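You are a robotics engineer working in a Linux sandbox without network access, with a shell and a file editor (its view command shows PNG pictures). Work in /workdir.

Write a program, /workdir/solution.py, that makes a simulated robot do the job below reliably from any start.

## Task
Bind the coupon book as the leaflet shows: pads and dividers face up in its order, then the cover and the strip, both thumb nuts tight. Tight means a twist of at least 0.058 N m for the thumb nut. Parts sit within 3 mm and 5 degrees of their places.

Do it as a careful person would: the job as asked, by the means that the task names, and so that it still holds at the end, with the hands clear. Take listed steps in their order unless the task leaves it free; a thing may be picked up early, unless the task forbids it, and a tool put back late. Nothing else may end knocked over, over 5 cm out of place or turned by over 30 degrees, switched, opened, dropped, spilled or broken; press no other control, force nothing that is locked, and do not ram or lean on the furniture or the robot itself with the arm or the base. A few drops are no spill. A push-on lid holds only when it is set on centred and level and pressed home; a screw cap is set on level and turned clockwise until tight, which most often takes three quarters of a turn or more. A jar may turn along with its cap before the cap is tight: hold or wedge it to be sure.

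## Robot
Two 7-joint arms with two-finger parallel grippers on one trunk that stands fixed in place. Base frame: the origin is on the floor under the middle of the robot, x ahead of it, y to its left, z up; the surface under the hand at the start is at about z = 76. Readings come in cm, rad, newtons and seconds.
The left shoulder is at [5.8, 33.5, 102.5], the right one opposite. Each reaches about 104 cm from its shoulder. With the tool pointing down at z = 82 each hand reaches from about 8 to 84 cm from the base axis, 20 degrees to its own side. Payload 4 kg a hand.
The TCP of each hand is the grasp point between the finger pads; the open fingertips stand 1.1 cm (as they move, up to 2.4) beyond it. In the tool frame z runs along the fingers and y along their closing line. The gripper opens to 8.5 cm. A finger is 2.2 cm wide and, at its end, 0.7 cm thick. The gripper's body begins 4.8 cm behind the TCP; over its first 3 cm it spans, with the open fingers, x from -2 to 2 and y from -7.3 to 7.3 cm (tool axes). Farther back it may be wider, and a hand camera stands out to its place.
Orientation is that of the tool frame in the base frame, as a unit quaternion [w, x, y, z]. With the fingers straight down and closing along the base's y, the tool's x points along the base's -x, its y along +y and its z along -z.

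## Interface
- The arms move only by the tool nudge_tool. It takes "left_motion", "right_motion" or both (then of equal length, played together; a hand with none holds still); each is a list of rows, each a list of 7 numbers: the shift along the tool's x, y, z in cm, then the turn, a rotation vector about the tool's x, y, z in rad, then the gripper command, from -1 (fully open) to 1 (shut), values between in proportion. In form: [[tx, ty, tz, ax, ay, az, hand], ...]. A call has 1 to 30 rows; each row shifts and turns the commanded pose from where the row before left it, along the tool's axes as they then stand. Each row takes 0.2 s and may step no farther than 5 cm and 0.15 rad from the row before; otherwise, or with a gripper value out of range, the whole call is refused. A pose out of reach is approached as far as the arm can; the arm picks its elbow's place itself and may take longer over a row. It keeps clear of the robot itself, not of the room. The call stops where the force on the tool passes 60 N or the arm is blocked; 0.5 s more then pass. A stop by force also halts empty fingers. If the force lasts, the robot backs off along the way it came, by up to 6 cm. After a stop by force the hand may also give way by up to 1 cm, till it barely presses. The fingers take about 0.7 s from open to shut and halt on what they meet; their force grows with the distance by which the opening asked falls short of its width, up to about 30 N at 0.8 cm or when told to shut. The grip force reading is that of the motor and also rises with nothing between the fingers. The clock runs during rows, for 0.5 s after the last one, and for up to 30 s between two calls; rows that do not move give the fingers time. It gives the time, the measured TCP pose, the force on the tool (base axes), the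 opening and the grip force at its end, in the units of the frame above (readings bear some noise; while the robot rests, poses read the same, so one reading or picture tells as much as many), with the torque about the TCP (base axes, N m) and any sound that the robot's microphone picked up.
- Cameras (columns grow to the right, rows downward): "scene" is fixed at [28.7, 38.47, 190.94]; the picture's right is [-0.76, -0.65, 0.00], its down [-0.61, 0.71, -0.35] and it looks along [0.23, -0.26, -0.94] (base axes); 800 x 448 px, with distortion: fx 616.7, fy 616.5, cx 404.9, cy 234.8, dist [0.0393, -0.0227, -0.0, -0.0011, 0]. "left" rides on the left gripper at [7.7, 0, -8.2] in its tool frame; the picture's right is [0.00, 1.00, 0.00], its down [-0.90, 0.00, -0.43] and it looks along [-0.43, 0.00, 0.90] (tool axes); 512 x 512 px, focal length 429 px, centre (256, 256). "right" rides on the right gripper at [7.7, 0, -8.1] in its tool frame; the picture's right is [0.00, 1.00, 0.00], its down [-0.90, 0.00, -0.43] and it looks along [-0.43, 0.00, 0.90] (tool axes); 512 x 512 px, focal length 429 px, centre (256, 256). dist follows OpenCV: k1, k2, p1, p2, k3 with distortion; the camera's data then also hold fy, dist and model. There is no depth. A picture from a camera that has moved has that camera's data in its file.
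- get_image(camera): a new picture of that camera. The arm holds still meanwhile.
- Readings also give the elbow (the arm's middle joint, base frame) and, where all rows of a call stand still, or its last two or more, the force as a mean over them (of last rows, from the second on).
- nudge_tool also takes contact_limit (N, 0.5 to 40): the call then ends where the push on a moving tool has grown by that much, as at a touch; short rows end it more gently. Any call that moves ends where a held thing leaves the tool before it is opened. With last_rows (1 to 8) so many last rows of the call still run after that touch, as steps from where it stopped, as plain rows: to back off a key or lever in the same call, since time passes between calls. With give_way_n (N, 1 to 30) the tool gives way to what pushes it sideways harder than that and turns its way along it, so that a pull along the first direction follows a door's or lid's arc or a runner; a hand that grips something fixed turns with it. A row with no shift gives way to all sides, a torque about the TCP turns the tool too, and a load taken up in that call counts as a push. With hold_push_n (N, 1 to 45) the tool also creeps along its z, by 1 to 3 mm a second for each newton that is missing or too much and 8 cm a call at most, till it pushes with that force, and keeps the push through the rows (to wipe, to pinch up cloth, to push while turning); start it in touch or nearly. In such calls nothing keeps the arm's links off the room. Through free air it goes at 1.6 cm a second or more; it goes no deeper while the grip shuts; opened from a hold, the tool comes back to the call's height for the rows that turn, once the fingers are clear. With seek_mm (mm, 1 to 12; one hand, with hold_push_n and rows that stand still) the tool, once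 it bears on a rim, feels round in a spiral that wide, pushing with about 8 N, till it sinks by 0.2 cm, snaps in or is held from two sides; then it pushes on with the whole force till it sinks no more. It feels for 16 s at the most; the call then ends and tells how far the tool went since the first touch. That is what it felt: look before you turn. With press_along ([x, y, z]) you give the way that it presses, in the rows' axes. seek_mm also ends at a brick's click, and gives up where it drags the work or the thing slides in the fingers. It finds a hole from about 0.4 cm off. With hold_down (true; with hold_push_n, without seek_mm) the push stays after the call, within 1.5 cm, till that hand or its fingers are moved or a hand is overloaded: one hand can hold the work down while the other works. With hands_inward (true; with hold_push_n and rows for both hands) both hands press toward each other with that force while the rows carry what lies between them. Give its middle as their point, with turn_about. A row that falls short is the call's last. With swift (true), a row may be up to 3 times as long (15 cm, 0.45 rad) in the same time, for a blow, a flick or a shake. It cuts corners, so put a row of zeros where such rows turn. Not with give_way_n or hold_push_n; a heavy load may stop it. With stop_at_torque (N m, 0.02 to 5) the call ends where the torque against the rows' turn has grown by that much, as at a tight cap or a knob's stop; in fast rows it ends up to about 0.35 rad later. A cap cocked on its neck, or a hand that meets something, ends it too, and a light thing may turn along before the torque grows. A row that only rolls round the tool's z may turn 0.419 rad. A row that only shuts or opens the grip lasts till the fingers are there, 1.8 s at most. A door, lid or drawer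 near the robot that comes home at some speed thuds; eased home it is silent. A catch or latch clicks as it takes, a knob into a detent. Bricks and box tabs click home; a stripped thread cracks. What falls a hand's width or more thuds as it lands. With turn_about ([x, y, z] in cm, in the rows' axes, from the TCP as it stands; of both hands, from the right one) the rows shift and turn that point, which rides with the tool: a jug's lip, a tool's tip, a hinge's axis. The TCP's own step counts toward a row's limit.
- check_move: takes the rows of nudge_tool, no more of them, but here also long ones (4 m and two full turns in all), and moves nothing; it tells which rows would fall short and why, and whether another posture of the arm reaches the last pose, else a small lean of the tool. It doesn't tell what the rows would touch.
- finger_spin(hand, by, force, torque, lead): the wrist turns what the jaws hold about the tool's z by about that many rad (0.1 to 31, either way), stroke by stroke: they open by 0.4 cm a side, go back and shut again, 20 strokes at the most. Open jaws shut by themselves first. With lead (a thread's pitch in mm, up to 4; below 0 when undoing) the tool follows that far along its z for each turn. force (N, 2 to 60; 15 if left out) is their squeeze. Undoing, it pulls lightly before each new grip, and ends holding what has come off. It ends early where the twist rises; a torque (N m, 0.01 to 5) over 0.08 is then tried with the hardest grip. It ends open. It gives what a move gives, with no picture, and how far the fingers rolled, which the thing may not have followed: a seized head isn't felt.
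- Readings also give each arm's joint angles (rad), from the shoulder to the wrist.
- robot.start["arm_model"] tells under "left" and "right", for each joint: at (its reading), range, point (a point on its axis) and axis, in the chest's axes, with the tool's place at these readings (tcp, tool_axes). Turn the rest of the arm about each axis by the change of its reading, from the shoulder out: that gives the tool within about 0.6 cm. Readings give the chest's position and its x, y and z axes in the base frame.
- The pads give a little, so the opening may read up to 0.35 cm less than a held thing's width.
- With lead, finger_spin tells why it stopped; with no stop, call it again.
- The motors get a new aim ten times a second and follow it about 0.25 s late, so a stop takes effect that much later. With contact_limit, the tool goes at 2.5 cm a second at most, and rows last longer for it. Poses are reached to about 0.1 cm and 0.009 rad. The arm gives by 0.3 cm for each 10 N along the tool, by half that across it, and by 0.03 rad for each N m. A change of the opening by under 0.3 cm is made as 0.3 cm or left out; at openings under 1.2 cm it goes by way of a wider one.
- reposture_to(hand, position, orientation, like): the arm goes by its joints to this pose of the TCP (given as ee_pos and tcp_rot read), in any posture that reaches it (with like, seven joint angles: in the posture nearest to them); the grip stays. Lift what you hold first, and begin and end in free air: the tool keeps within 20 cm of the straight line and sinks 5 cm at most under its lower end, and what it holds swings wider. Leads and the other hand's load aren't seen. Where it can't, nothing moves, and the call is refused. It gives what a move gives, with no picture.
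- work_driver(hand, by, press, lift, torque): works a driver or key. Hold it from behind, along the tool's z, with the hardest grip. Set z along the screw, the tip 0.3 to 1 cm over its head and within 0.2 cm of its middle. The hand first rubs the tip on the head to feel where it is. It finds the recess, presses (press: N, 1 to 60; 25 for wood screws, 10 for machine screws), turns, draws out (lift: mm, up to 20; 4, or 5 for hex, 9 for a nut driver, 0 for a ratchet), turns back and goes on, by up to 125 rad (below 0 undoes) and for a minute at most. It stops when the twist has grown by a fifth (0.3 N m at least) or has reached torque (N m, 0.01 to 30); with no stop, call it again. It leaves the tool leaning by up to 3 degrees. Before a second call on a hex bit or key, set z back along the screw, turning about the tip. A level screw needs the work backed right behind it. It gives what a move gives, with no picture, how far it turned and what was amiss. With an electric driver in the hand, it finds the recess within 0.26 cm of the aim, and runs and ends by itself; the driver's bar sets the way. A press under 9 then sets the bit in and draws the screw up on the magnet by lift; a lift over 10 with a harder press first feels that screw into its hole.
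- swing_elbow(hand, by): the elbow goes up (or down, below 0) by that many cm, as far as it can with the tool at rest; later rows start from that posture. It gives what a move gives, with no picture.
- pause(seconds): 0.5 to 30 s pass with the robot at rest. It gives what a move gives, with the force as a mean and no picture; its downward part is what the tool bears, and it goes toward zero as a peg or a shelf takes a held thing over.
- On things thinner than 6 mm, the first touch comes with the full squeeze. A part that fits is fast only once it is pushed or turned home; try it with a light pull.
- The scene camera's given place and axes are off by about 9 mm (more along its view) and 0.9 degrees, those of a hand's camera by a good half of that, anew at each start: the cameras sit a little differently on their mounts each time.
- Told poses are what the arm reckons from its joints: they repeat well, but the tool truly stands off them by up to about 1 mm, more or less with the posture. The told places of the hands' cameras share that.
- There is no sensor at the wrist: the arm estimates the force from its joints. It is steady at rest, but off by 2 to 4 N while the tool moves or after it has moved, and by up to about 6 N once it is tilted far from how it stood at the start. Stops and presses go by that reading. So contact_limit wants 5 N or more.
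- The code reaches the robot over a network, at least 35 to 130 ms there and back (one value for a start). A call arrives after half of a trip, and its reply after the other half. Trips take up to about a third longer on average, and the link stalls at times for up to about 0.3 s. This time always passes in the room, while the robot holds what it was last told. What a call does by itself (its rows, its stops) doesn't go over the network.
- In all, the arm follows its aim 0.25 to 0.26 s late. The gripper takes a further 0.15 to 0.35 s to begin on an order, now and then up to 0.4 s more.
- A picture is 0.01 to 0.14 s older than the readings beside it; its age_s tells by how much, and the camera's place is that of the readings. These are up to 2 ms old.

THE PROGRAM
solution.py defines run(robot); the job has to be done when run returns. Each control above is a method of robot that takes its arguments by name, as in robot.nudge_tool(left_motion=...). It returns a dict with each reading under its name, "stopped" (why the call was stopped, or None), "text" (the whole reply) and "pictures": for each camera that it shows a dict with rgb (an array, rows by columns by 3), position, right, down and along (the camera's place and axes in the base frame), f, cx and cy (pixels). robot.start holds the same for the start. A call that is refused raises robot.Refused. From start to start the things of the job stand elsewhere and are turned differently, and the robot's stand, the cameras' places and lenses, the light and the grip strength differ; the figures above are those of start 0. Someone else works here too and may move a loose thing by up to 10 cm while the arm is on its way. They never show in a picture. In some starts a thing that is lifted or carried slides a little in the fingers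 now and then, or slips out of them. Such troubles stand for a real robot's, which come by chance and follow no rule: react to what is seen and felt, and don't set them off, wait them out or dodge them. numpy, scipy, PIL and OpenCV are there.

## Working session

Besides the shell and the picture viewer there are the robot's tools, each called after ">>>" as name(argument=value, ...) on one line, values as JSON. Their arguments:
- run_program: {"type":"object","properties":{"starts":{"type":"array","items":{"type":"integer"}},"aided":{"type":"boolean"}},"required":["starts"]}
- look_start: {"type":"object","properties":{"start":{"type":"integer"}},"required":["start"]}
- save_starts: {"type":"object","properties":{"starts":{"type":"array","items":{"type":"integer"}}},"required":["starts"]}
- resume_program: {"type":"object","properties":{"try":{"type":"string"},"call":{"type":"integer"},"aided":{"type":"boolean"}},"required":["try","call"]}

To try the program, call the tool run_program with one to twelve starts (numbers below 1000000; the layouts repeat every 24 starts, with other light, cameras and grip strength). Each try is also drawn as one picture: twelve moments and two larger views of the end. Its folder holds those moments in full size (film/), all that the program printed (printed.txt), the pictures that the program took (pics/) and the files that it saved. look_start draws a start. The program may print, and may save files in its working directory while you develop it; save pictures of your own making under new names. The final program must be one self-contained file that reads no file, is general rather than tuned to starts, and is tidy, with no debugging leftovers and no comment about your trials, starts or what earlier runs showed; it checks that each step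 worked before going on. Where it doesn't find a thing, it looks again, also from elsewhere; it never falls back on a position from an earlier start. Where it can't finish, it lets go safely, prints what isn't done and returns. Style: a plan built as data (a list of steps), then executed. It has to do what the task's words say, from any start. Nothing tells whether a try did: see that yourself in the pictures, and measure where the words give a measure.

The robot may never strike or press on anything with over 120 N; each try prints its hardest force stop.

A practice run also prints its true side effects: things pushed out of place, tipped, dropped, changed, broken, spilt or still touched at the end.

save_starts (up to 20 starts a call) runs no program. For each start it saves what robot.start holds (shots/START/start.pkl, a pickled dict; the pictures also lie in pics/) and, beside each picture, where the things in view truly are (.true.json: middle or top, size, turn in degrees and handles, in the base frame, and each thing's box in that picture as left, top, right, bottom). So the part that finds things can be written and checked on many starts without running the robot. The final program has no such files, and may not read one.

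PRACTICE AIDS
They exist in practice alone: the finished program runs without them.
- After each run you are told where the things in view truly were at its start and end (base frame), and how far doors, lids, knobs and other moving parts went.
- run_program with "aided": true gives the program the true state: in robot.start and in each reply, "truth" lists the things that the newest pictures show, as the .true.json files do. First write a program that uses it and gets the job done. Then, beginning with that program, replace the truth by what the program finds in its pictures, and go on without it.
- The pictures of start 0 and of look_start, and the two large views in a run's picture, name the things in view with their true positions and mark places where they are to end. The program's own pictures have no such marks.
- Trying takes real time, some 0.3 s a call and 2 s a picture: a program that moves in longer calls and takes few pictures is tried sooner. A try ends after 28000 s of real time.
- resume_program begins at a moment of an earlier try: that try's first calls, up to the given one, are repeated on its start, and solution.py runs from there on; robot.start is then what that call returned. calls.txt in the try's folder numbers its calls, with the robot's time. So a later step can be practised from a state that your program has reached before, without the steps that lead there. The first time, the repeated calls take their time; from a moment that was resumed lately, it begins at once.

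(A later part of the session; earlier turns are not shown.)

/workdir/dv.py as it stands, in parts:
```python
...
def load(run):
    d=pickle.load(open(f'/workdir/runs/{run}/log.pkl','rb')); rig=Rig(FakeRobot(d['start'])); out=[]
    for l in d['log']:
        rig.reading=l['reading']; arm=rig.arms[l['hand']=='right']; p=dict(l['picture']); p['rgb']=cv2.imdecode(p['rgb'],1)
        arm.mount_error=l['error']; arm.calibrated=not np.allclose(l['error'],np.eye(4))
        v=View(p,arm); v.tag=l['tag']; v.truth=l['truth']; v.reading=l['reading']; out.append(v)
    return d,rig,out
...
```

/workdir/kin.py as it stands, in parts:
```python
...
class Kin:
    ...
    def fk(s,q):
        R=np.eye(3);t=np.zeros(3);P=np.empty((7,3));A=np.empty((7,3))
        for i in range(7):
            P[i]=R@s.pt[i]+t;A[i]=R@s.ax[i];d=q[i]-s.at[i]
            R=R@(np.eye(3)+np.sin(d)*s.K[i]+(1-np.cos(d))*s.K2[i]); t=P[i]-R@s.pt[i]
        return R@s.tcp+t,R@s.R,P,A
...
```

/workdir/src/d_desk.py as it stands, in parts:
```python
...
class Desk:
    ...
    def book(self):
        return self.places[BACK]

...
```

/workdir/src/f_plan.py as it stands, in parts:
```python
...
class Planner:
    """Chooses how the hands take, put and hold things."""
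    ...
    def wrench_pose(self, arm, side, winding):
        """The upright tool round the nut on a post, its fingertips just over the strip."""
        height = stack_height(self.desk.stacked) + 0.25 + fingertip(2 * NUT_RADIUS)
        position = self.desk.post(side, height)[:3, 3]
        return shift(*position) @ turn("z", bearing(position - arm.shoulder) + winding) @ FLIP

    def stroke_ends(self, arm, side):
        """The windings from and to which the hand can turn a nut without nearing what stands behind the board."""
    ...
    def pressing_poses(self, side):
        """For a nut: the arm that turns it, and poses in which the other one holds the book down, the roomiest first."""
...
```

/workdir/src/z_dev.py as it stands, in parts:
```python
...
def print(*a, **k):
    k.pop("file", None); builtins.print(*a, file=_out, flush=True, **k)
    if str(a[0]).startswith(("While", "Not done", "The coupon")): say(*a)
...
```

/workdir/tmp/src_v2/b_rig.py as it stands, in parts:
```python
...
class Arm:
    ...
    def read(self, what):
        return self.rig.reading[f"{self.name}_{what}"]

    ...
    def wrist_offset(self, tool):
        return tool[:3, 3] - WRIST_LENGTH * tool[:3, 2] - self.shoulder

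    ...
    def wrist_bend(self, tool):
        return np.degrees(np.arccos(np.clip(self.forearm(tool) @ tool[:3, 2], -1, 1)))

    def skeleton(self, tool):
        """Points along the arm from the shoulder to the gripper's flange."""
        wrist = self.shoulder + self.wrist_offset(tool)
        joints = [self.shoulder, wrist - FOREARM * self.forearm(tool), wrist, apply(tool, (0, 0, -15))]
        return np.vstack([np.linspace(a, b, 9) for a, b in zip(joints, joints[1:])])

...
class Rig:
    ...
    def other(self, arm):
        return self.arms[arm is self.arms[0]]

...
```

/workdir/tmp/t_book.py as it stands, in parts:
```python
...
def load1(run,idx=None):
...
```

View /workdir/tmp/a.png

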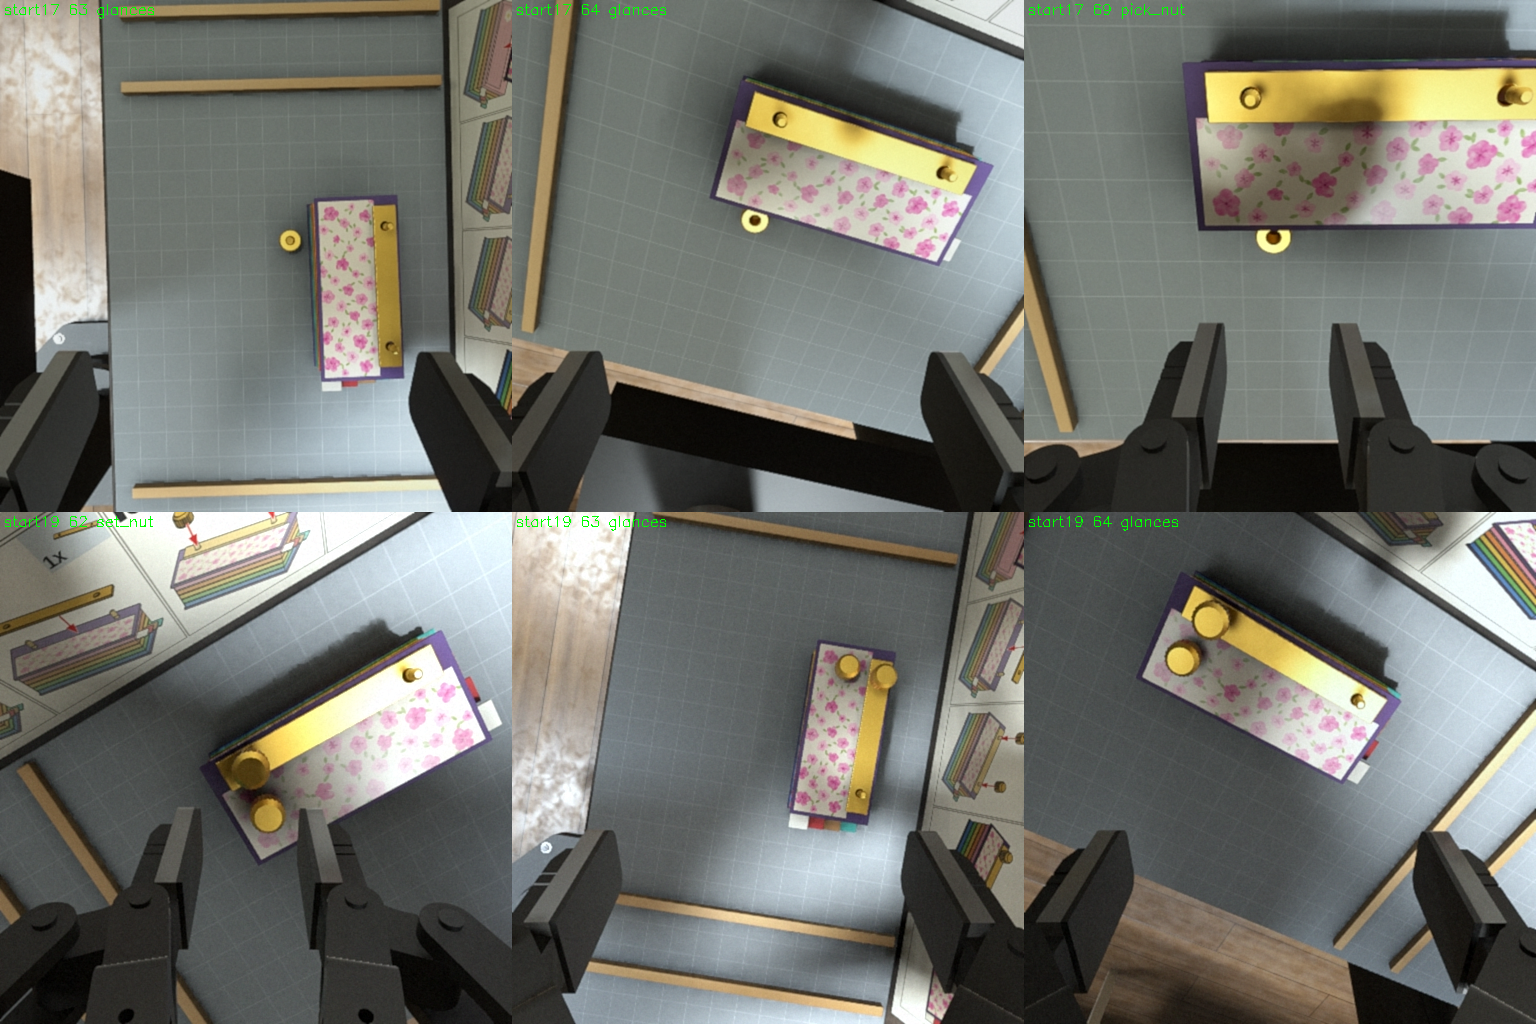

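```bash
cd /workdir && ls runs/028_start8/film runs/028_start8/pics | tail -8; cat tmp/t_book.py | head -30; cat kin.py | head -40; grep -n "^def \|^class " src/c_vision.py; sed -n '/^def nut_shape/,/^def /p;/^def find_brass_spots/,/^def /p;/^def ring/,/^def /p' src/c_vision.py
```

```text
315_left.json
315_left.png
324_left.json
324_left.png
330_left.json
330_left.png
343_right.json
343_right.png
exec(open('/workdir/dv.py').read())
def state(d,i,desk=None):
    S=pickle.loads(d['log'][i]['state']); desk=Desk(); P={p.name:p for p in PARTS}
    desk.board,desk.rails,desk.nuts,desk.nuts_on=S['board'],S['rails'],S['nuts'],S['nuts_on']; desk.stacked=LAYERS[:S['stacked']]; desk.places={P[n]:v for n,v in S['places'].items()}; return desk,S
def load1(run,idx=None):
    d=pickle.load(open(f'/workdir/runs/{run}/log.pkl','rb')); rig=Rig(FakeRobot(d['start']))
    def get(i):
        l=d['log'][i]; rig.reading=l['reading']; arm=rig.arms[l['hand']=='right']; p=dict(l['picture']); p['rgb']=cv2.imdecode(p['rgb'],1)
        arm.mount_error=l['error']; arm.calibrated=not np.allclose(l['error'],np.eye(4))
        v=View(p,arm); v.tag=l['tag']; v.truth=l['truth']; desk,S=state(d,i)
        if desk.board is not None: v.balance(desk.board)
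        return v,desk,S
    return d,rig,get
if __name__=='__main__':
    ims=[]
    for run,i in (('025_start2',61),('025_start14',76),('025_start0',71),('025_start6',66),('025_start4',35),('025_start14',75)):
        d,rig,get=load1(run); v,desk,S=get(i); f=fit(desk.shape(BACK),desk.book,[v],ON_BOARD,NARROW); print(f.support)
        ims.append(draw(v,[(desk.shape(BACK),f.pose,(0,255,0))]))
    sheet(ims,3)
import numpy as np
from scipy.spatial.transform import Rotation as Rot
def skew(a): return np.array([[0,-a[2],a[1]],[a[2],0,-a[0]],[-a[1],a[0],0]])
class Kin:
    def __init__(s,start,h):
        m=start['arm_model'][h]; s.at=np.array(m['at']); s.lim=np.array(m['range'])
        C=np.array(start['chest axes']).T; c=np.array(start['chest position'])
        s.pt=np.array(m['point'])@C.T+c; s.ax=np.array(m['axis'])@C.T; s.ax/=np.linalg.norm(s.ax,axis=1)[:,None]
        s.tcp=C@np.array(m['tcp'])+c; s.R=Rot.from_matrix(C@np.array(m['tool_axes']).T).as_matrix()
        s.K=[skew(a) for a in s.ax]; s.K2=[k@k for k in s.K]
    def fk(s,q):
        R=np.eye(3);t=np.zeros(3);P=np.empty((7,3));A=np.empty((7,3))
        for i in range(7):
            P[i]=R@s.pt[i]+t;A[i]=R@s.ax[i];d=q[i]-s.at[i]
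            R=R@(np.eye(3)+np.sin(d)*s.K[i]+(1-np.cos(d))*s.K2[i]); t=P[i]-R@s.pt[i]
        return R@s.tcp+t,R@s.R,P,A
    def ik(s,p,R,q0,n=60):
        q=np.array(q0,float)
        for _ in range(n):
            x,Q,P,A=s.fk(q)
            e=np.r_[(p-x)/30,Rot.from_matrix(R@Q.T).as_rotvec()]
            if np.abs(e).max()<2e-4: return q,True
            J=np.vstack([np.cross(A,x-P).T/30,A.T])
            dq=J.T@np.linalg.solve(J@J.T+1e-3*np.eye(6),e)
            q=np.clip(q+dq*min(1,0.3/np.abs(dq).max()),s.lim[:,0],s.lim[:,1])
        return q,False
5:def camera_pose(picture):
10:def sample(image, pixels):
18:class View:
88:def map_axis(size, step):
92:def finger_solids(opening):
103:def segment(a, b, count):
109:def arc(centre, radius, middle, half, count, weight=1.0):
115:def rim(part, eye, near=True, far=True):
127:def holes(part, eye):
132:def flanks(foot, radius, height, eye, count):
138:def moved(edges, x=0.0, y=0.0, z=0.0, weight=1.0):
142:def crosswise(edges):
147:def outline(part, eye, near=True):
154:def part_shape(part):
160:def stack_height(layers):
164:def behind(edges, centre, radius, eye):
169:def book_shape(layers, nuts=()):
190:def nut_shape(eye):
198:def nearest_edges(view, pixels, normals, reach):
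216:class Match:
242:class Fit:
262:def judge(shape, placed, views, slack=0.0):
269:def surest(fits):
273:def fit(shape, start, views, leeway, reaches=WIDE):
285:def gauss_newton(misses, x, leeway):
298:def slid(image, dx, dy):
303:def find_rectangles(view, frame, length, width, part, yaws, step=0.2, least=0.45):
337:def likely_places(part, view, frame, radius, yaws, step):
345:def hole_contrast(part, placed, views):
358:def holes_to_the_back(part, placed, views):
365:def discord(part, placed, views):
377:def find_brass_spots(view, frame, length, width):
390:def holed_cards(view, frame, length, width):
398:def find_board(views, about, reach, step):
419:def board_around(cards, views):
def nut_shape(eye):
    front = np.arctan2(eye[1], eye[0])
    return np.vstack([arc(np.zeros(3), NUT_RADIUS, front, np.pi / 2, 14),
                      flanks(np.zeros(3), NUT_RADIUS, NUT_SHOULDER, eye, 3),
                      arc(NUT_SHOULDER * UP, NUT_RADIUS, front + np.pi, np.pi / 2, 14, 0.5),
                      arc(NUT_HEIGHT * UP, NUT_TOP_RADIUS, 0, np.pi, 20)])


def nearest_edges(view, pixels, normals, reach):
def find_brass_spots(view, frame, length, width):
    """Places on the frame's plane, best first, that show a brass spot of a nut's size."""
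    step = 0.15
    image, valid = view.from_above(frame @ shift(z=NUT_SHOULDER), length, width, step)
    logs = np.log(image / view.grey + 12)
    brass = (np.clip(logs[..., :2].mean(2) - logs[..., 2], 0, 0.6) * valid).astype("f4")
    spots = cv2.morphologyEx(brass, cv2.MORPH_TOPHAT, np.ones((17, 17)))
    spots = cv2.GaussianBlur(spots, (0, 0), 0.45 / step) - cv2.GaussianBlur(spots, (0, 0), 1.0 / step)
    rows, columns = np.nonzero((spots > 0.025) & (spots == cv2.dilate(spots, np.ones((9, 9)))))
    order = np.argsort(-spots[rows, columns])
    return [frame @ shift(map_axis(length, step)[columns[k]], map_axis(width, step)[rows[k]]) for k in order]


def holed_cards(view, frame, length, width):
```

View /workdir/runs/028_start8/film.png

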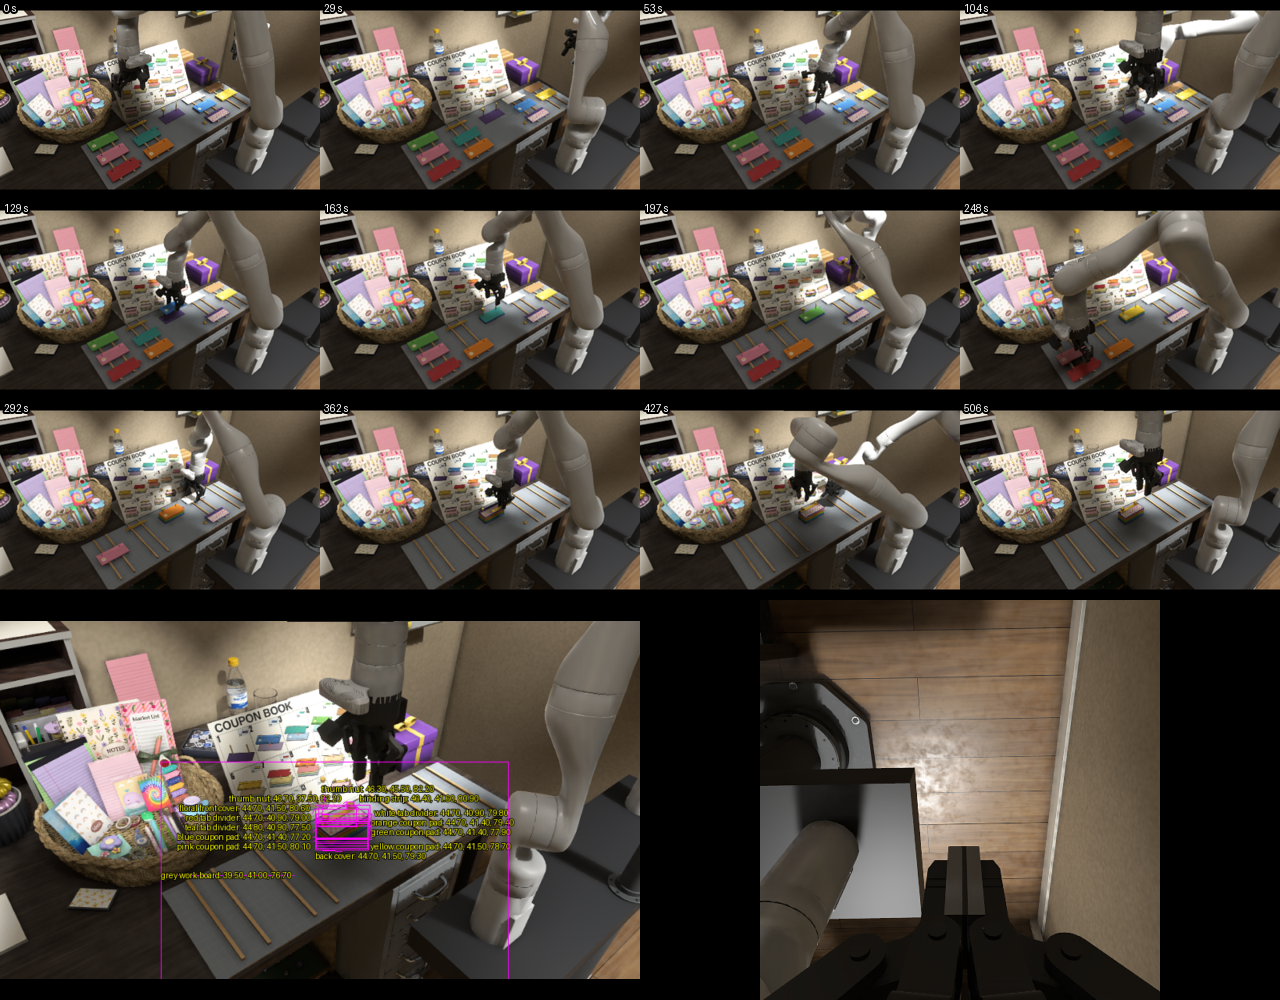

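```bash
cd /workdir && cat dv.py | head -30; tail -5 runs/028_start8/dev.txt | cut -c1-200; cat > tmp/t_arm.py <<'E'
__name__='x'
exec(open('/workdir/tmp/t_book.py').read())
from kin import Kin
for run in ('028_start8','028_start16','028_start22'):
    d,rig,get=load1(run); n=[i for i,l in enumerate(d['log']) if 'tighten' in l['tag']][0]; v,desk,S=get(n)
    for a in rig.arms: a.calibrated=True
    P=Planner(rig,desk); print(run, desk.book[:3,3], [a.shoulder for a in rig.arms])
    for side in (-1,1):
        for turner,tool in islice(P.pressing_poses(side),3):
            holder=rig.other(turner); w=P.wrench_pose(turner,side,0)
            print(side,turner.name,tool[:3,3],'dir',tool[:3,2],'cam',tool[:3,0],'wrist',holder.shoulder+holder.wrist_offset(tool),'elbow',holder.skeleton(tool)[8],'apart %.1f'%np.linalg.norm(holder.skeleton(tool)[:,None]-turner.skeleton(w),axis=2).min(),'bend %.0f'%holder.wrist_bend(tool),P.stroke_ends(turner,side))
    if run=='028_start8':
        for h,q in (('left',[-2.7,-0.5,-2.3,1.8,-0.4,1.,0.5]),('right',[1.5,1.2,0.3,1.,-2.,-0.6,2.8])):
            x,Q,Pp,A=Kin(d['start'],h).fk(np.array(q)); print(h,x,'\n',Pp)
E
python tmp/t_arm.py; python - <<'E'
import json,glob
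from collections import Counter
c=Counter()
for s in range(24):
    for f in glob.glob(f'/workdir/shots/{s}/pics/*scene*.true.json'):
        T=json.load(open(f)); T=T if isinstance(T,list) else T.get('things',T)
        b=[t for t in T if 'blue coupon' in t['name']]
        if b: c[(tuple(b[0]['centre'][:2]))]+=1; print(s,b[0]['centre'][:2],end='; ')
print(c)
E
```

```text
import pickle,json,glob,sys,time,types,numpy as np
np.set_printoptions(precision=2,suppress=True,linewidth=200)
exec(''.join(open(f).read() for f in sorted(glob.glob('/workdir/src/[a-y]_*.py'))))
class FakeRobot:
    def __init__(s,start): s.start=start
def start_views(st):
    rig=Rig(FakeRobot(st)); return rig,[View(st['pictures']['scene'])]+[View(st['pictures'][a.name],a) for a in rig.arms]
def draw(view,items,scale=1):
    im=np.clip(view.image,0,255).astype('u1')[:,:,::-1].copy(); im[view.clear==0]//=2
    im=cv2.resize(im,None,fx=scale,fy=scale,interpolation=cv2.INTER_CUBIC)
    for shape,P,col in items:
        e=shape(apply(invert(P),view.camera[:3,3]))
        for p in view.project(apply(P,e[:,:3])): cv2.circle(im,tuple((((p+.5)*scale-.5)*16).astype(int).tolist()),14,col,-1,cv2.LINE_AA,4)
    return im
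def sheet(ims,cols,s=1):
    ims=[cv2.resize(i,None,fx=s,fy=s,interpolation=cv2.INTER_AREA) if s!=1 else i for i in ims]
    H=max(i.shape[0] for i in ims);W=max(i.shape[1] for i in ims); out=np.zeros((H*-(-len(ims)//cols),W*cols,3),'u1')
    for k,i in enumerate(ims): out[k//cols*H:k//cols*H+i.shape[0],k%cols*W:k%cols*W+i.shape[1]]=i
    cv2.imwrite('/workdir/tmp/a.png',out)
def truths(s):
    d={}
    for f in glob.glob(f'/workdir/shots/{s}/pics/*.true.json'):
        t=json.load(open(f)); t=t if isinstance(t,list) else t.get('things',t)
        for x in t: d[x['name']]=x
    return d
def true_board(s):
    t=truths(s)['binding strip']; return shift(*t['centre'][:2],76.6)@turn('z',t['yaw'])@shift(18,-9.2)
def load(run):
    d=pickle.load(open(f'/workdir/runs/{run}/log.pkl','rb')); rig=Rig(FakeRobot(d['start'])); out=[]
    for l in d['log']:
   call nudge_tool left 13 [46.72 37.21 89.5 ] F [1.2, -1.4, 0.6] w 3.08 0.0 q [-2.7 -0.6 -2.3  1.8 -0.5  1.   0.5] t 494.5 stopped in row 13 (right hand): the arm was blocked (forearm on the other ar
While tightening the right thumb nut: the left hand was stopped on its way: stopped in row 13 (right hand): the arm was blocked (forearm on the other arm); the commanded pose is now the measured one.
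   real 194 s
   fell short right (np.float64(2.2489669815744153), np.float64(2.8664818514384653)) [ 1.4 -0.9  1.   1.8 -2.4 -1.9  2.8]
Not done: tightening the right thumb nut.
028_start8 [44.89 41.16 76.6 ] [array([  5.73,  33.45, 102.49]), array([  6.4 , -33.34, 102.49])]
-1 left [43.37 34.29 82.88] dir [-0.01  0.89 -0.45] cam [1.   0.01 0.  ] wrist [43.7   6.71 96.93] elbow [ 31.55  -6.34 122.77] apart 26.1 bend 42 (np.float64(83.5), np.float64(-83.5))
-1 left [43.85 34.36 82.88] dir [-0.24  0.86 -0.45] cam [ 0.96  0.27 -0.  ] wrist [51.31  7.81 96.93] elbow [ 34.92  -7.21 119.11] apart 25.4 bend 53 (np.float64(83.5), np.float64(-83.5))
-1 left [43.37 34.29 82.88] dir [-0.01  0.89 -0.45] cam [-1.   -0.01 -0.  ] wrist [43.7   6.71 96.93] elbow [ 31.55  -6.34 122.77] apart 26.1 bend 42 (np.float64(83.5), np.float64(-83.5))
1 left [41.64 45.2  82.88] dir [ 0.77  0.45 -0.45] cam [-0.51  0.86 -0.  ] wrist [17.92 31.12 96.93] elbow [ 13.45   6.11 115.38] apart 13.2 bend 42 (np.float64(83.5), np.float64(-83.5))
1 left [42.18 45.52 83.37] dir [ 0.61  0.36 -0.71] cam [-0.51  0.86 -0.  ] wrist [ 23.35  34.35 105.26] elbow [ 16.14   5.53 115.41] apart 12.9 bend 46 (np.float64(83.5), np.float64(-83.5))
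1 left [41.86 45.33 83.12] dir [ 0.7   0.42 -0.57] cam [-0.51  0.86 -0.  ] wrist [ 20.06  32.39 100.88] elbow [ 14.49   5.6  116.28] apart 12.7 bend 40 (np.float64(83.5), np.float64(-83.5))
left [47.52 37.82 92.  ] 
 [[  6.    32.99  89.65]
 [  5.77  32.51 102.49]
 [ 14.61  27.62 120.96]
 [ 23.92  22.75 139.2 ]
 [ 39.27  31.77 128.33]
 [ 46.98  36.62 122.92]
 [ 47.27  37.26 106.19]]
right [41.96 43.25 84.52] 
 [[  5.98 -33.01  89.65]
 [  6.52 -33.05 102.49]
 [  8.55 -13.53 110.11]
 [  9.33   6.14 117.56]
 [ 15.08  22.4  105.84]
 [ 18.31  30.63  99.99]
 [ 31.1   37.46  91.63]]
028_start16 [44.47 41.21 76.6 ] [array([  5.9 ,  33.53, 102.47]), array([  6.38, -33.37, 102.47])]
-1 left [42.97 34.34 82.88] dir [-0.01  0.89 -0.45] cam [ 1.    0.01 -0.  ] wrist [43.34  6.76 96.93] elbow [ 31.34  -6.27 122.85] apart 26.1 bend 42 (np.float64(83.5), np.float64(-83.5))
-1 left [43.45 34.41 82.88] dir [-0.24  0.86 -0.45] cam [ 0.96  0.27 -0.  ] wrist [50.94  7.87 96.93] elbow [ 34.72  -7.14 119.24] apart 25.4 bend 53 (np.float64(83.5), np.float64(-83.5))
-1 left [42.97 34.34 82.88] dir [-0.01  0.89 -0.45] cam [-1.   -0.01  0.  ] wrist [43.34  6.76 96.93] elbow [ 31.34  -6.27 122.85] apart 26.1 bend 42 (np.float64(83.5), np.float64(-83.5))
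1 left [41.21 45.24 82.88] dir [ 0.77  0.46 -0.45] cam [-0.51  0.86  0.  ] wrist [17.52 31.13 96.93] elbow [ 13.2    6.11 115.4 ] apart 12.8 bend 43 (np.float64(83.5), np.float64(-83.5))
1 left [41.75 45.56 83.37] dir [ 0.61  0.36 -0.71] cam [-0.51  0.86  0.  ] wrist [ 22.95  34.36 105.26] elbow [ 15.89   5.52 115.48] apart 12.5 bend 46 (np.float64(83.5), np.float64(-83.5))
1 left [41.44 45.37 83.12] dir [ 0.7   0.42 -0.57] cam [-0.51  0.86  0.  ] wrist [ 19.65  32.4  100.88] elbow [ 14.25   5.6  116.32] apart 12.3 bend 40 (np.float64(83.5), np.float64(-83.5))
028_start22 [49.57 35.98 76.6 ] [array([  5.82,  33.52, 102.49]), array([  6.39, -33.35, 102.49])]
-1 left [47.5  29.19 82.88] dir [ 0.23  0.86 -0.45] cam [ 0.97 -0.26 -0.  ] wrist [40.37  2.54 96.93] elbow [ 30.81  -7.55 125.09] apart 26.4 bend 41 (np.float64(83.5), np.float64(-83.5))
-1 left [47.98 29.12 82.88] dir [-0.    0.89 -0.45] cam [ 1.  0. -0.] wrist [47.99  1.55 96.93] elbow [ 34.56  -9.72 122.99] apart 26.1 bend 46 (np.float64(83.5), np.float64(-83.5))
-1 left [47.5  29.19 82.88] dir [ 0.23  0.86 -0.45] cam [-0.97  0.26  0.  ] wrist [40.37  2.54 96.93] elbow [ 30.81  -7.55 125.09] apart 26.4 bend 41 (np.float64(83.5), np.float64(-83.5))
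1 left [46.36 40.05 82.88] dir [ 0.77  0.45 -0.45] cam [-0.5   0.87 -0.  ] wrist [22.49 26.25 96.93] elbow [ 16.54   4.23 118.52] apart 17.8 bend 40 (np.float64(83.5), np.float64(-83.5))
1 left [46.36 40.05 82.88] dir [ 0.77  0.45 -0.45] cam [ 0.5  -0.87  0.  ] wrist [22.49 26.25 96.93] elbow [ 16.54   4.23 118.52] apart 17.8 bend 40 (np.float64(83.5), np.float64(-83.5))
1 left [46.91 40.36 83.37] dir [ 0.61  0.35 -0.71] cam [-0.5   0.87 -0.  ] wrist [ 27.96  29.41 105.26] elbow [ 18.89   3.01 119.64] apart 14.8 bend 37 (np.float64(83.5), np.float64(-83.5))
0 [48.1, -8.5]; 1 [48.1, -8.5]; 2 [48.1, -1.4]; 3 [48.1, -8.5]; 4 [48.1, -15.6]; 5 [51.6, 2.1]; 6 [40.0, 23.0]; 7 [48.1, -8.5]; 8 [40.0, 23.0]; 9 [40.0, 18.0]; 10 [48.1, -15.5]; 11 [51.6, -4.9]; 12 [48.1, -1.4]; 13 [40.0, 18.0]; 14 [40.0, 23.0]; 15 [51.6, -4.9]; 16 [40.0, 23.0]; 17 [40.0, 18.0]; 18 [45.0, 18.0]; 19 [51.6, -4.9]; 20 [48.1, -1.4]; 21 [51.6, -4.9]; 22 [45.0, 18.0]; 23 [48.1, -8.5]; Counter({(48.1, -8.5): 5, (40.0, 23.0): 4, (51.6, -4.9): 4, (48.1, -1.4): 3, (40.0, 18.0): 3, (45.0, 18.0): 2, (48.1, -15.6): 1, (51.6, 2.1): 1, (48.1, -15.5): 1})
```

```bash
cd /workdir && sed -n 18,86p src/c_vision.py; sed -n 100,136p src/c_vision.py; sed -n 198,297p src/c_vision.py
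```

```text
class View:
    """A picture with its camera's place and a mask of what the hand leaves in sight."""

    def __init__(self, picture, arm=None):
        self.arm = arm
        self.image = cv2.GaussianBlur(picture["rgb"].astype("f4"), (0, 0), 0.7)
        self.told = camera_pose(picture)
        self.focal = np.array([picture["f"], picture.get("fy", picture["f"])])
        self.centre = np.array([picture["cx"], picture["cy"]]) - 0.5
        self.bend = np.asarray(picture.get("dist", np.zeros(5)), float)
        self.clear = np.zeros(self.image.shape[:2], "u1")
        self.clear[3:-3, 3:-3] = 1
        self.grey = np.ones(3)
        if arm:
            self.tool = pose(self.told[:3, :3] @ arm.mount[:3, :3].T, arm.read("ee_pos"))
            for solid in finger_solids(arm.read("width")):
                self.hide(apply(self.tool, solid), 4 if arm.calibrated else 16)

    @property
    def camera(self):
        return self.tool @ self.arm.mount @ self.arm.mount_error if self.arm else self.told

    def project(self, points, camera=None):
        local = apply(invert(self.camera if camera is None else camera), points)
        flat = np.clip(local[..., :2] / np.maximum(local[..., 2:], 0.5), -3, 3)
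        if self.bend.any():
            square = np.minimum((flat ** 2).sum(-1, keepdims=True), 1)
            flat = flat * (1 + self.bend[0] * square + self.bend[1] * square ** 2)
        return flat * self.focal + self.centre

    def hide(self, points, margin):
        """Masks what a convex solid covers."""
        hull = cv2.convexHull(np.round(self.project(points)).astype("i4"))
        cv2.fillConvexPoly(self.clear, hull, 0)
        cv2.polylines(self.clear, [hull], True, 0, 2 * margin)

    def sees(self, pixels):
        size = np.array(self.clear.shape[::-1]) - 1
        index = np.clip(np.round(pixels), 0, size).astype(int)
        return self.clear[index[..., 1], index[..., 0]] > 0

    def colours(self, points):
        """The colours of those of the points that are in sight."""
        pixels = self.project(points)
        return sample(self.image, pixels)[self.sees(pixels)]

    def balance(self, board):
        """Takes the board's colour in this picture as grey."""
        colours = self.colours(apply(board, grid(map_axis(BOARD_LENGTH, 1), map_axis(BOARD_WIDTH, 1), (0,)))) + 1
        greys = colours[(colours.min(1) > 0.7 * colours.max(1)) & (colours.max(1) < 245)]
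        if len(greys) > 20:
            self.grey = np.median(greys / greys.mean(1, keepdims=True), 0)

    def tint(self, points):
        """The points' colour, whatever the light, leaving out glare if it can; None if they are out of sight."""
        colours = self.colours(points) + 1
        if len(colours) < len(points) / 3:
            return None
        dull = colours[colours.max(1) < 245]
        colour = np.median(dull if len(dull) > len(colours) / 6 else colours, 0) / self.grey
        return colour / colour.max()

    def from_above(self, frame, length, width, step):
        """The picture laid on the frame's xy plane, centred on its origin, and where that is valid."""
        xs, ys = np.meshgrid(map_axis(length, step), map_axis(width, step))
        pixels = self.project(apply(frame, np.dstack([xs, ys, 0 * xs])))
        blur = step * self.focal[0] / abs(self.camera[2, 3] - frame[2, 3]) / 3
        return sample(cv2.GaussianBlur(self.image, (0, 0), max(blur, 0.1)), pixels), self.sees(pixels)

# A shape is a function of the eye's place in the thing's frame. It returns one row for each point on an
# edge seen from there: the point, the edge's direction and a weight.

def segment(a, b, count):
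    a, b = np.array(a, float), np.array(b, float)
    along = (np.arange(count)[:, None] + 1) / (count + 1)
    return np.c_[a + along * (b - a), np.tile(unit(b - a), (count, 1)), np.ones(count)]


def arc(centre, radius, middle, half, count, weight=1.0):
    angles = middle + half * (2 * (np.arange(count) + 0.5) / count - 1)
    cos, sin = np.cos(angles), np.sin(angles)
    return np.c_[centre + radius * np.c_[cos, sin, 0 * cos], -sin, cos, 0 * cos, np.full(count, weight)]


def rim(part, eye, near=True, far=True):
    """The silhouette of a flat part: lower edges on the sides that face the eye, upper ones on the others."""
    corners = np.array([(-1, -1), (1, -1), (1, 1), (-1, 1)]) * (part.length / 2, part.width / 2)
    edges = [np.zeros((0, 7))]
    for a, b in zip(corners, np.roll(corners, -1, 0)):
        facing = (eye[:2] - a) @ (b[1] - a[1], a[0] - b[0]) > 0
        if near if facing else far:
            z = 0 if facing == (eye[2] > 0) else part.thick
            edges.append(segment((*a, z), (*b, z), int(8 + 2 * np.linalg.norm(b - a))))
    return np.vstack(edges)


def holes(part, eye):
    z = part.thick * (eye[2] > 0)
    return np.vstack([arc(np.array([x, part.hole_y, z]), HOLE_RADIUS, 0, np.pi, 12, 0.6) for x in (-HOLE_X, HOLE_X)])


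def flanks(foot, radius, height, eye, count):
    """The two sides of an upright cylinder."""
    sides = [foot + side * radius * unit(np.cross(UP, eye - foot)) for side in (-1, 1)]
    return np.vstack([segment(side, side + height * UP, count) for side in sides])

def nearest_edges(view, pixels, normals, reach):
    """How far along each normal the most telling edge lies, and its contrast; mere shading counts for less."""
    offsets = np.arange(-np.ceil(reach) - 1, np.ceil(reach) + 1.1, 0.5)
    line = pixels[:, None] + offsets[:, None] * normals[:, None]
    sideways = (normals[:, ::-1] * (1, -1))[:, None]
    profile = sum(sample(view.image, line + k * sideways) for k in (-1, 0, 1)) / 3 + 6
    change, shade = profile[:, 3:] - profile[:, :-3], unit(profile[:, 3:] + profile[:, :-3])
    strength = np.sqrt(np.maximum((change ** 2).sum(2) - 0.88 * (change * shade).sum(2) ** 2, 0))
    strength /= profile.mean((1, 2))[:, None]
    offsets = offsets[:-3] + 0.75
    before, here, after = strength[:, :-2], strength[:, 1:-1], strength[:, 2:]
    merit = np.sqrt(here) * (here >= before) * (here > after) * np.exp(-0.7 * (offsets[1:-1] / reach) ** 2)
    rows, best = np.arange(len(pixels)), merit.argmax(1)
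    a, b, c = before[rows, best], here[rows, best], after[rows, best]
    fine = np.clip(0.25 * (a - c) / np.minimum(a - 2 * b + c, -1e-6), -0.25, 0.25)
    return offsets[1:-1][best] + fine, b * (merit[rows, best] > 0)


class Match:
    """A shape's points in one view, each paired with the edge found near it."""

    def __init__(self, view, shape, placed, reach):
        self.view = view
        eye = apply(invert(placed), view.camera[:3, 3])
        edges = shape(eye)
        pixels = view.project(apply(placed, edges[:, :3]))
        along = view.project(apply(placed, edges[:, :3] + 0.01 * edges[:, 3:6])) - pixels
        normals = unit(along + 1e-9)[:, ::-1] * (1, -1)
        seen = view.sees(pixels) & (np.linalg.norm(along, axis=1) > 0.002 * view.focal[0] / np.linalg.norm(eye))
        self.points, self.normals, self.weights = edges[seen, :3], normals[seen], edges[seen, 6]
        self.in_sight = self.weights.sum() / edges[:, 6].sum()
        self.reach = max(2.5, reach * view.focal[0] / np.linalg.norm(eye))
        self.offsets, contrast = np.zeros(0), np.zeros(0)
        if seen.any():
            self.offsets, contrast = nearest_edges(view, pixels[seen], self.normals, self.reach)
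        self.targets = pixels[seen] + self.offsets[:, None] * self.normals
        self.trust = np.clip((contrast - 0.015) / 0.04, 0, 1)

    def misses(self, placed, camera=None):
        pixels = self.view.project(apply(placed, self.points), camera)
        return ((pixels - self.targets) * self.normals).sum(1) * self.weights * self.trust / max(0.5, self.reach / 6)


@dataclass
class Fit:
    pose: np.ndarray
    support: float
    in_sight: float

    def good(self, support=0.6, in_sight=0.5):
        return self.support >= support and self.in_sight >= in_sight


FLAT = (2, 2, 1.5, 1e-4, 1e-4, 0.3)
ON_BOARD = (2, 2, 1e-4, 1e-4, 1e-4, 0.3)
SETTLED = (2, 2, 0.03, 0.003, 0.003, 0.3)
FREE = (2, 2, 2, 0.2, 0.2, 0.3)
UPRIGHT = (2, 2, 0.02, 1e-4, 1e-4, 1e-4)
ON_POST = (0.02, 0.02, 0.5, 1e-4, 1e-4, 1e-4)
MOUNT_LEEWAY = (0.6, 0.6, 1.0, 0.015, 0.015, 0.015)
DEPTH_GUESSES, HOLE_PLAY = (0, 1.4, -1.4), HOLE_RADIUS - POST_RADIUS
WIDE, NARROW = (0.9, 0.6, 0.35, 0.2, 0.1, 0.06), (0.3, 0.15, 0.08, 0.05)


def judge(shape, placed, views, slack=0.0):
    """How much of the shape is in sight, and how much of that lies on edges or within slack of them."""
    matches = [Match(view, shape, placed, 2 * slack) for view in views]
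    agreed = sum((m.weights * m.trust * (np.abs(m.offsets) < 0.52 * m.reach)).sum() for m in matches)
    return Fit(placed, agreed / max(sum(m.weights.sum() for m in matches), 1e-6), max(m.in_sight for m in matches))


def surest(fits):
    return max(filter(None, fits), key=lambda found: found.support, default=None)


def fit(shape, start, views, leeway, reaches=WIDE):
    """Moves the shape from its start onto the edges in the views."""
    placed, change = start, np.zeros(6)
    for reach in reaches:
        matches = [Match(view, shape, placed, reach) for view in views]
        if sum(len(m.points) for m in matches) < 8:
            break
        change = gauss_newton(lambda x: np.concatenate([m.misses(start @ twist(x)) for m in matches]), change, leeway)
        placed = start @ twist(change)
    return judge(shape, placed, views)


def gauss_newton(misses, x, leeway):
    """Robust least squares; leeway tells how far from zero each unknown is likely to lie."""
    prior = 1 / np.square(leeway)
    for _ in range(4):
        now = misses(x)
        jacobian = np.transpose([(misses(x + 1e-5 * axis) - now) / 1e-5 for axis in np.eye(len(x))])
        weighted = jacobian.T / (1 + now ** 2)
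        x = x - np.linalg.solve(weighted @ jacobian + np.diag(prior), weighted @ now + prior * x)
    return x


# ---------------------------------------------------------------- finding things
```

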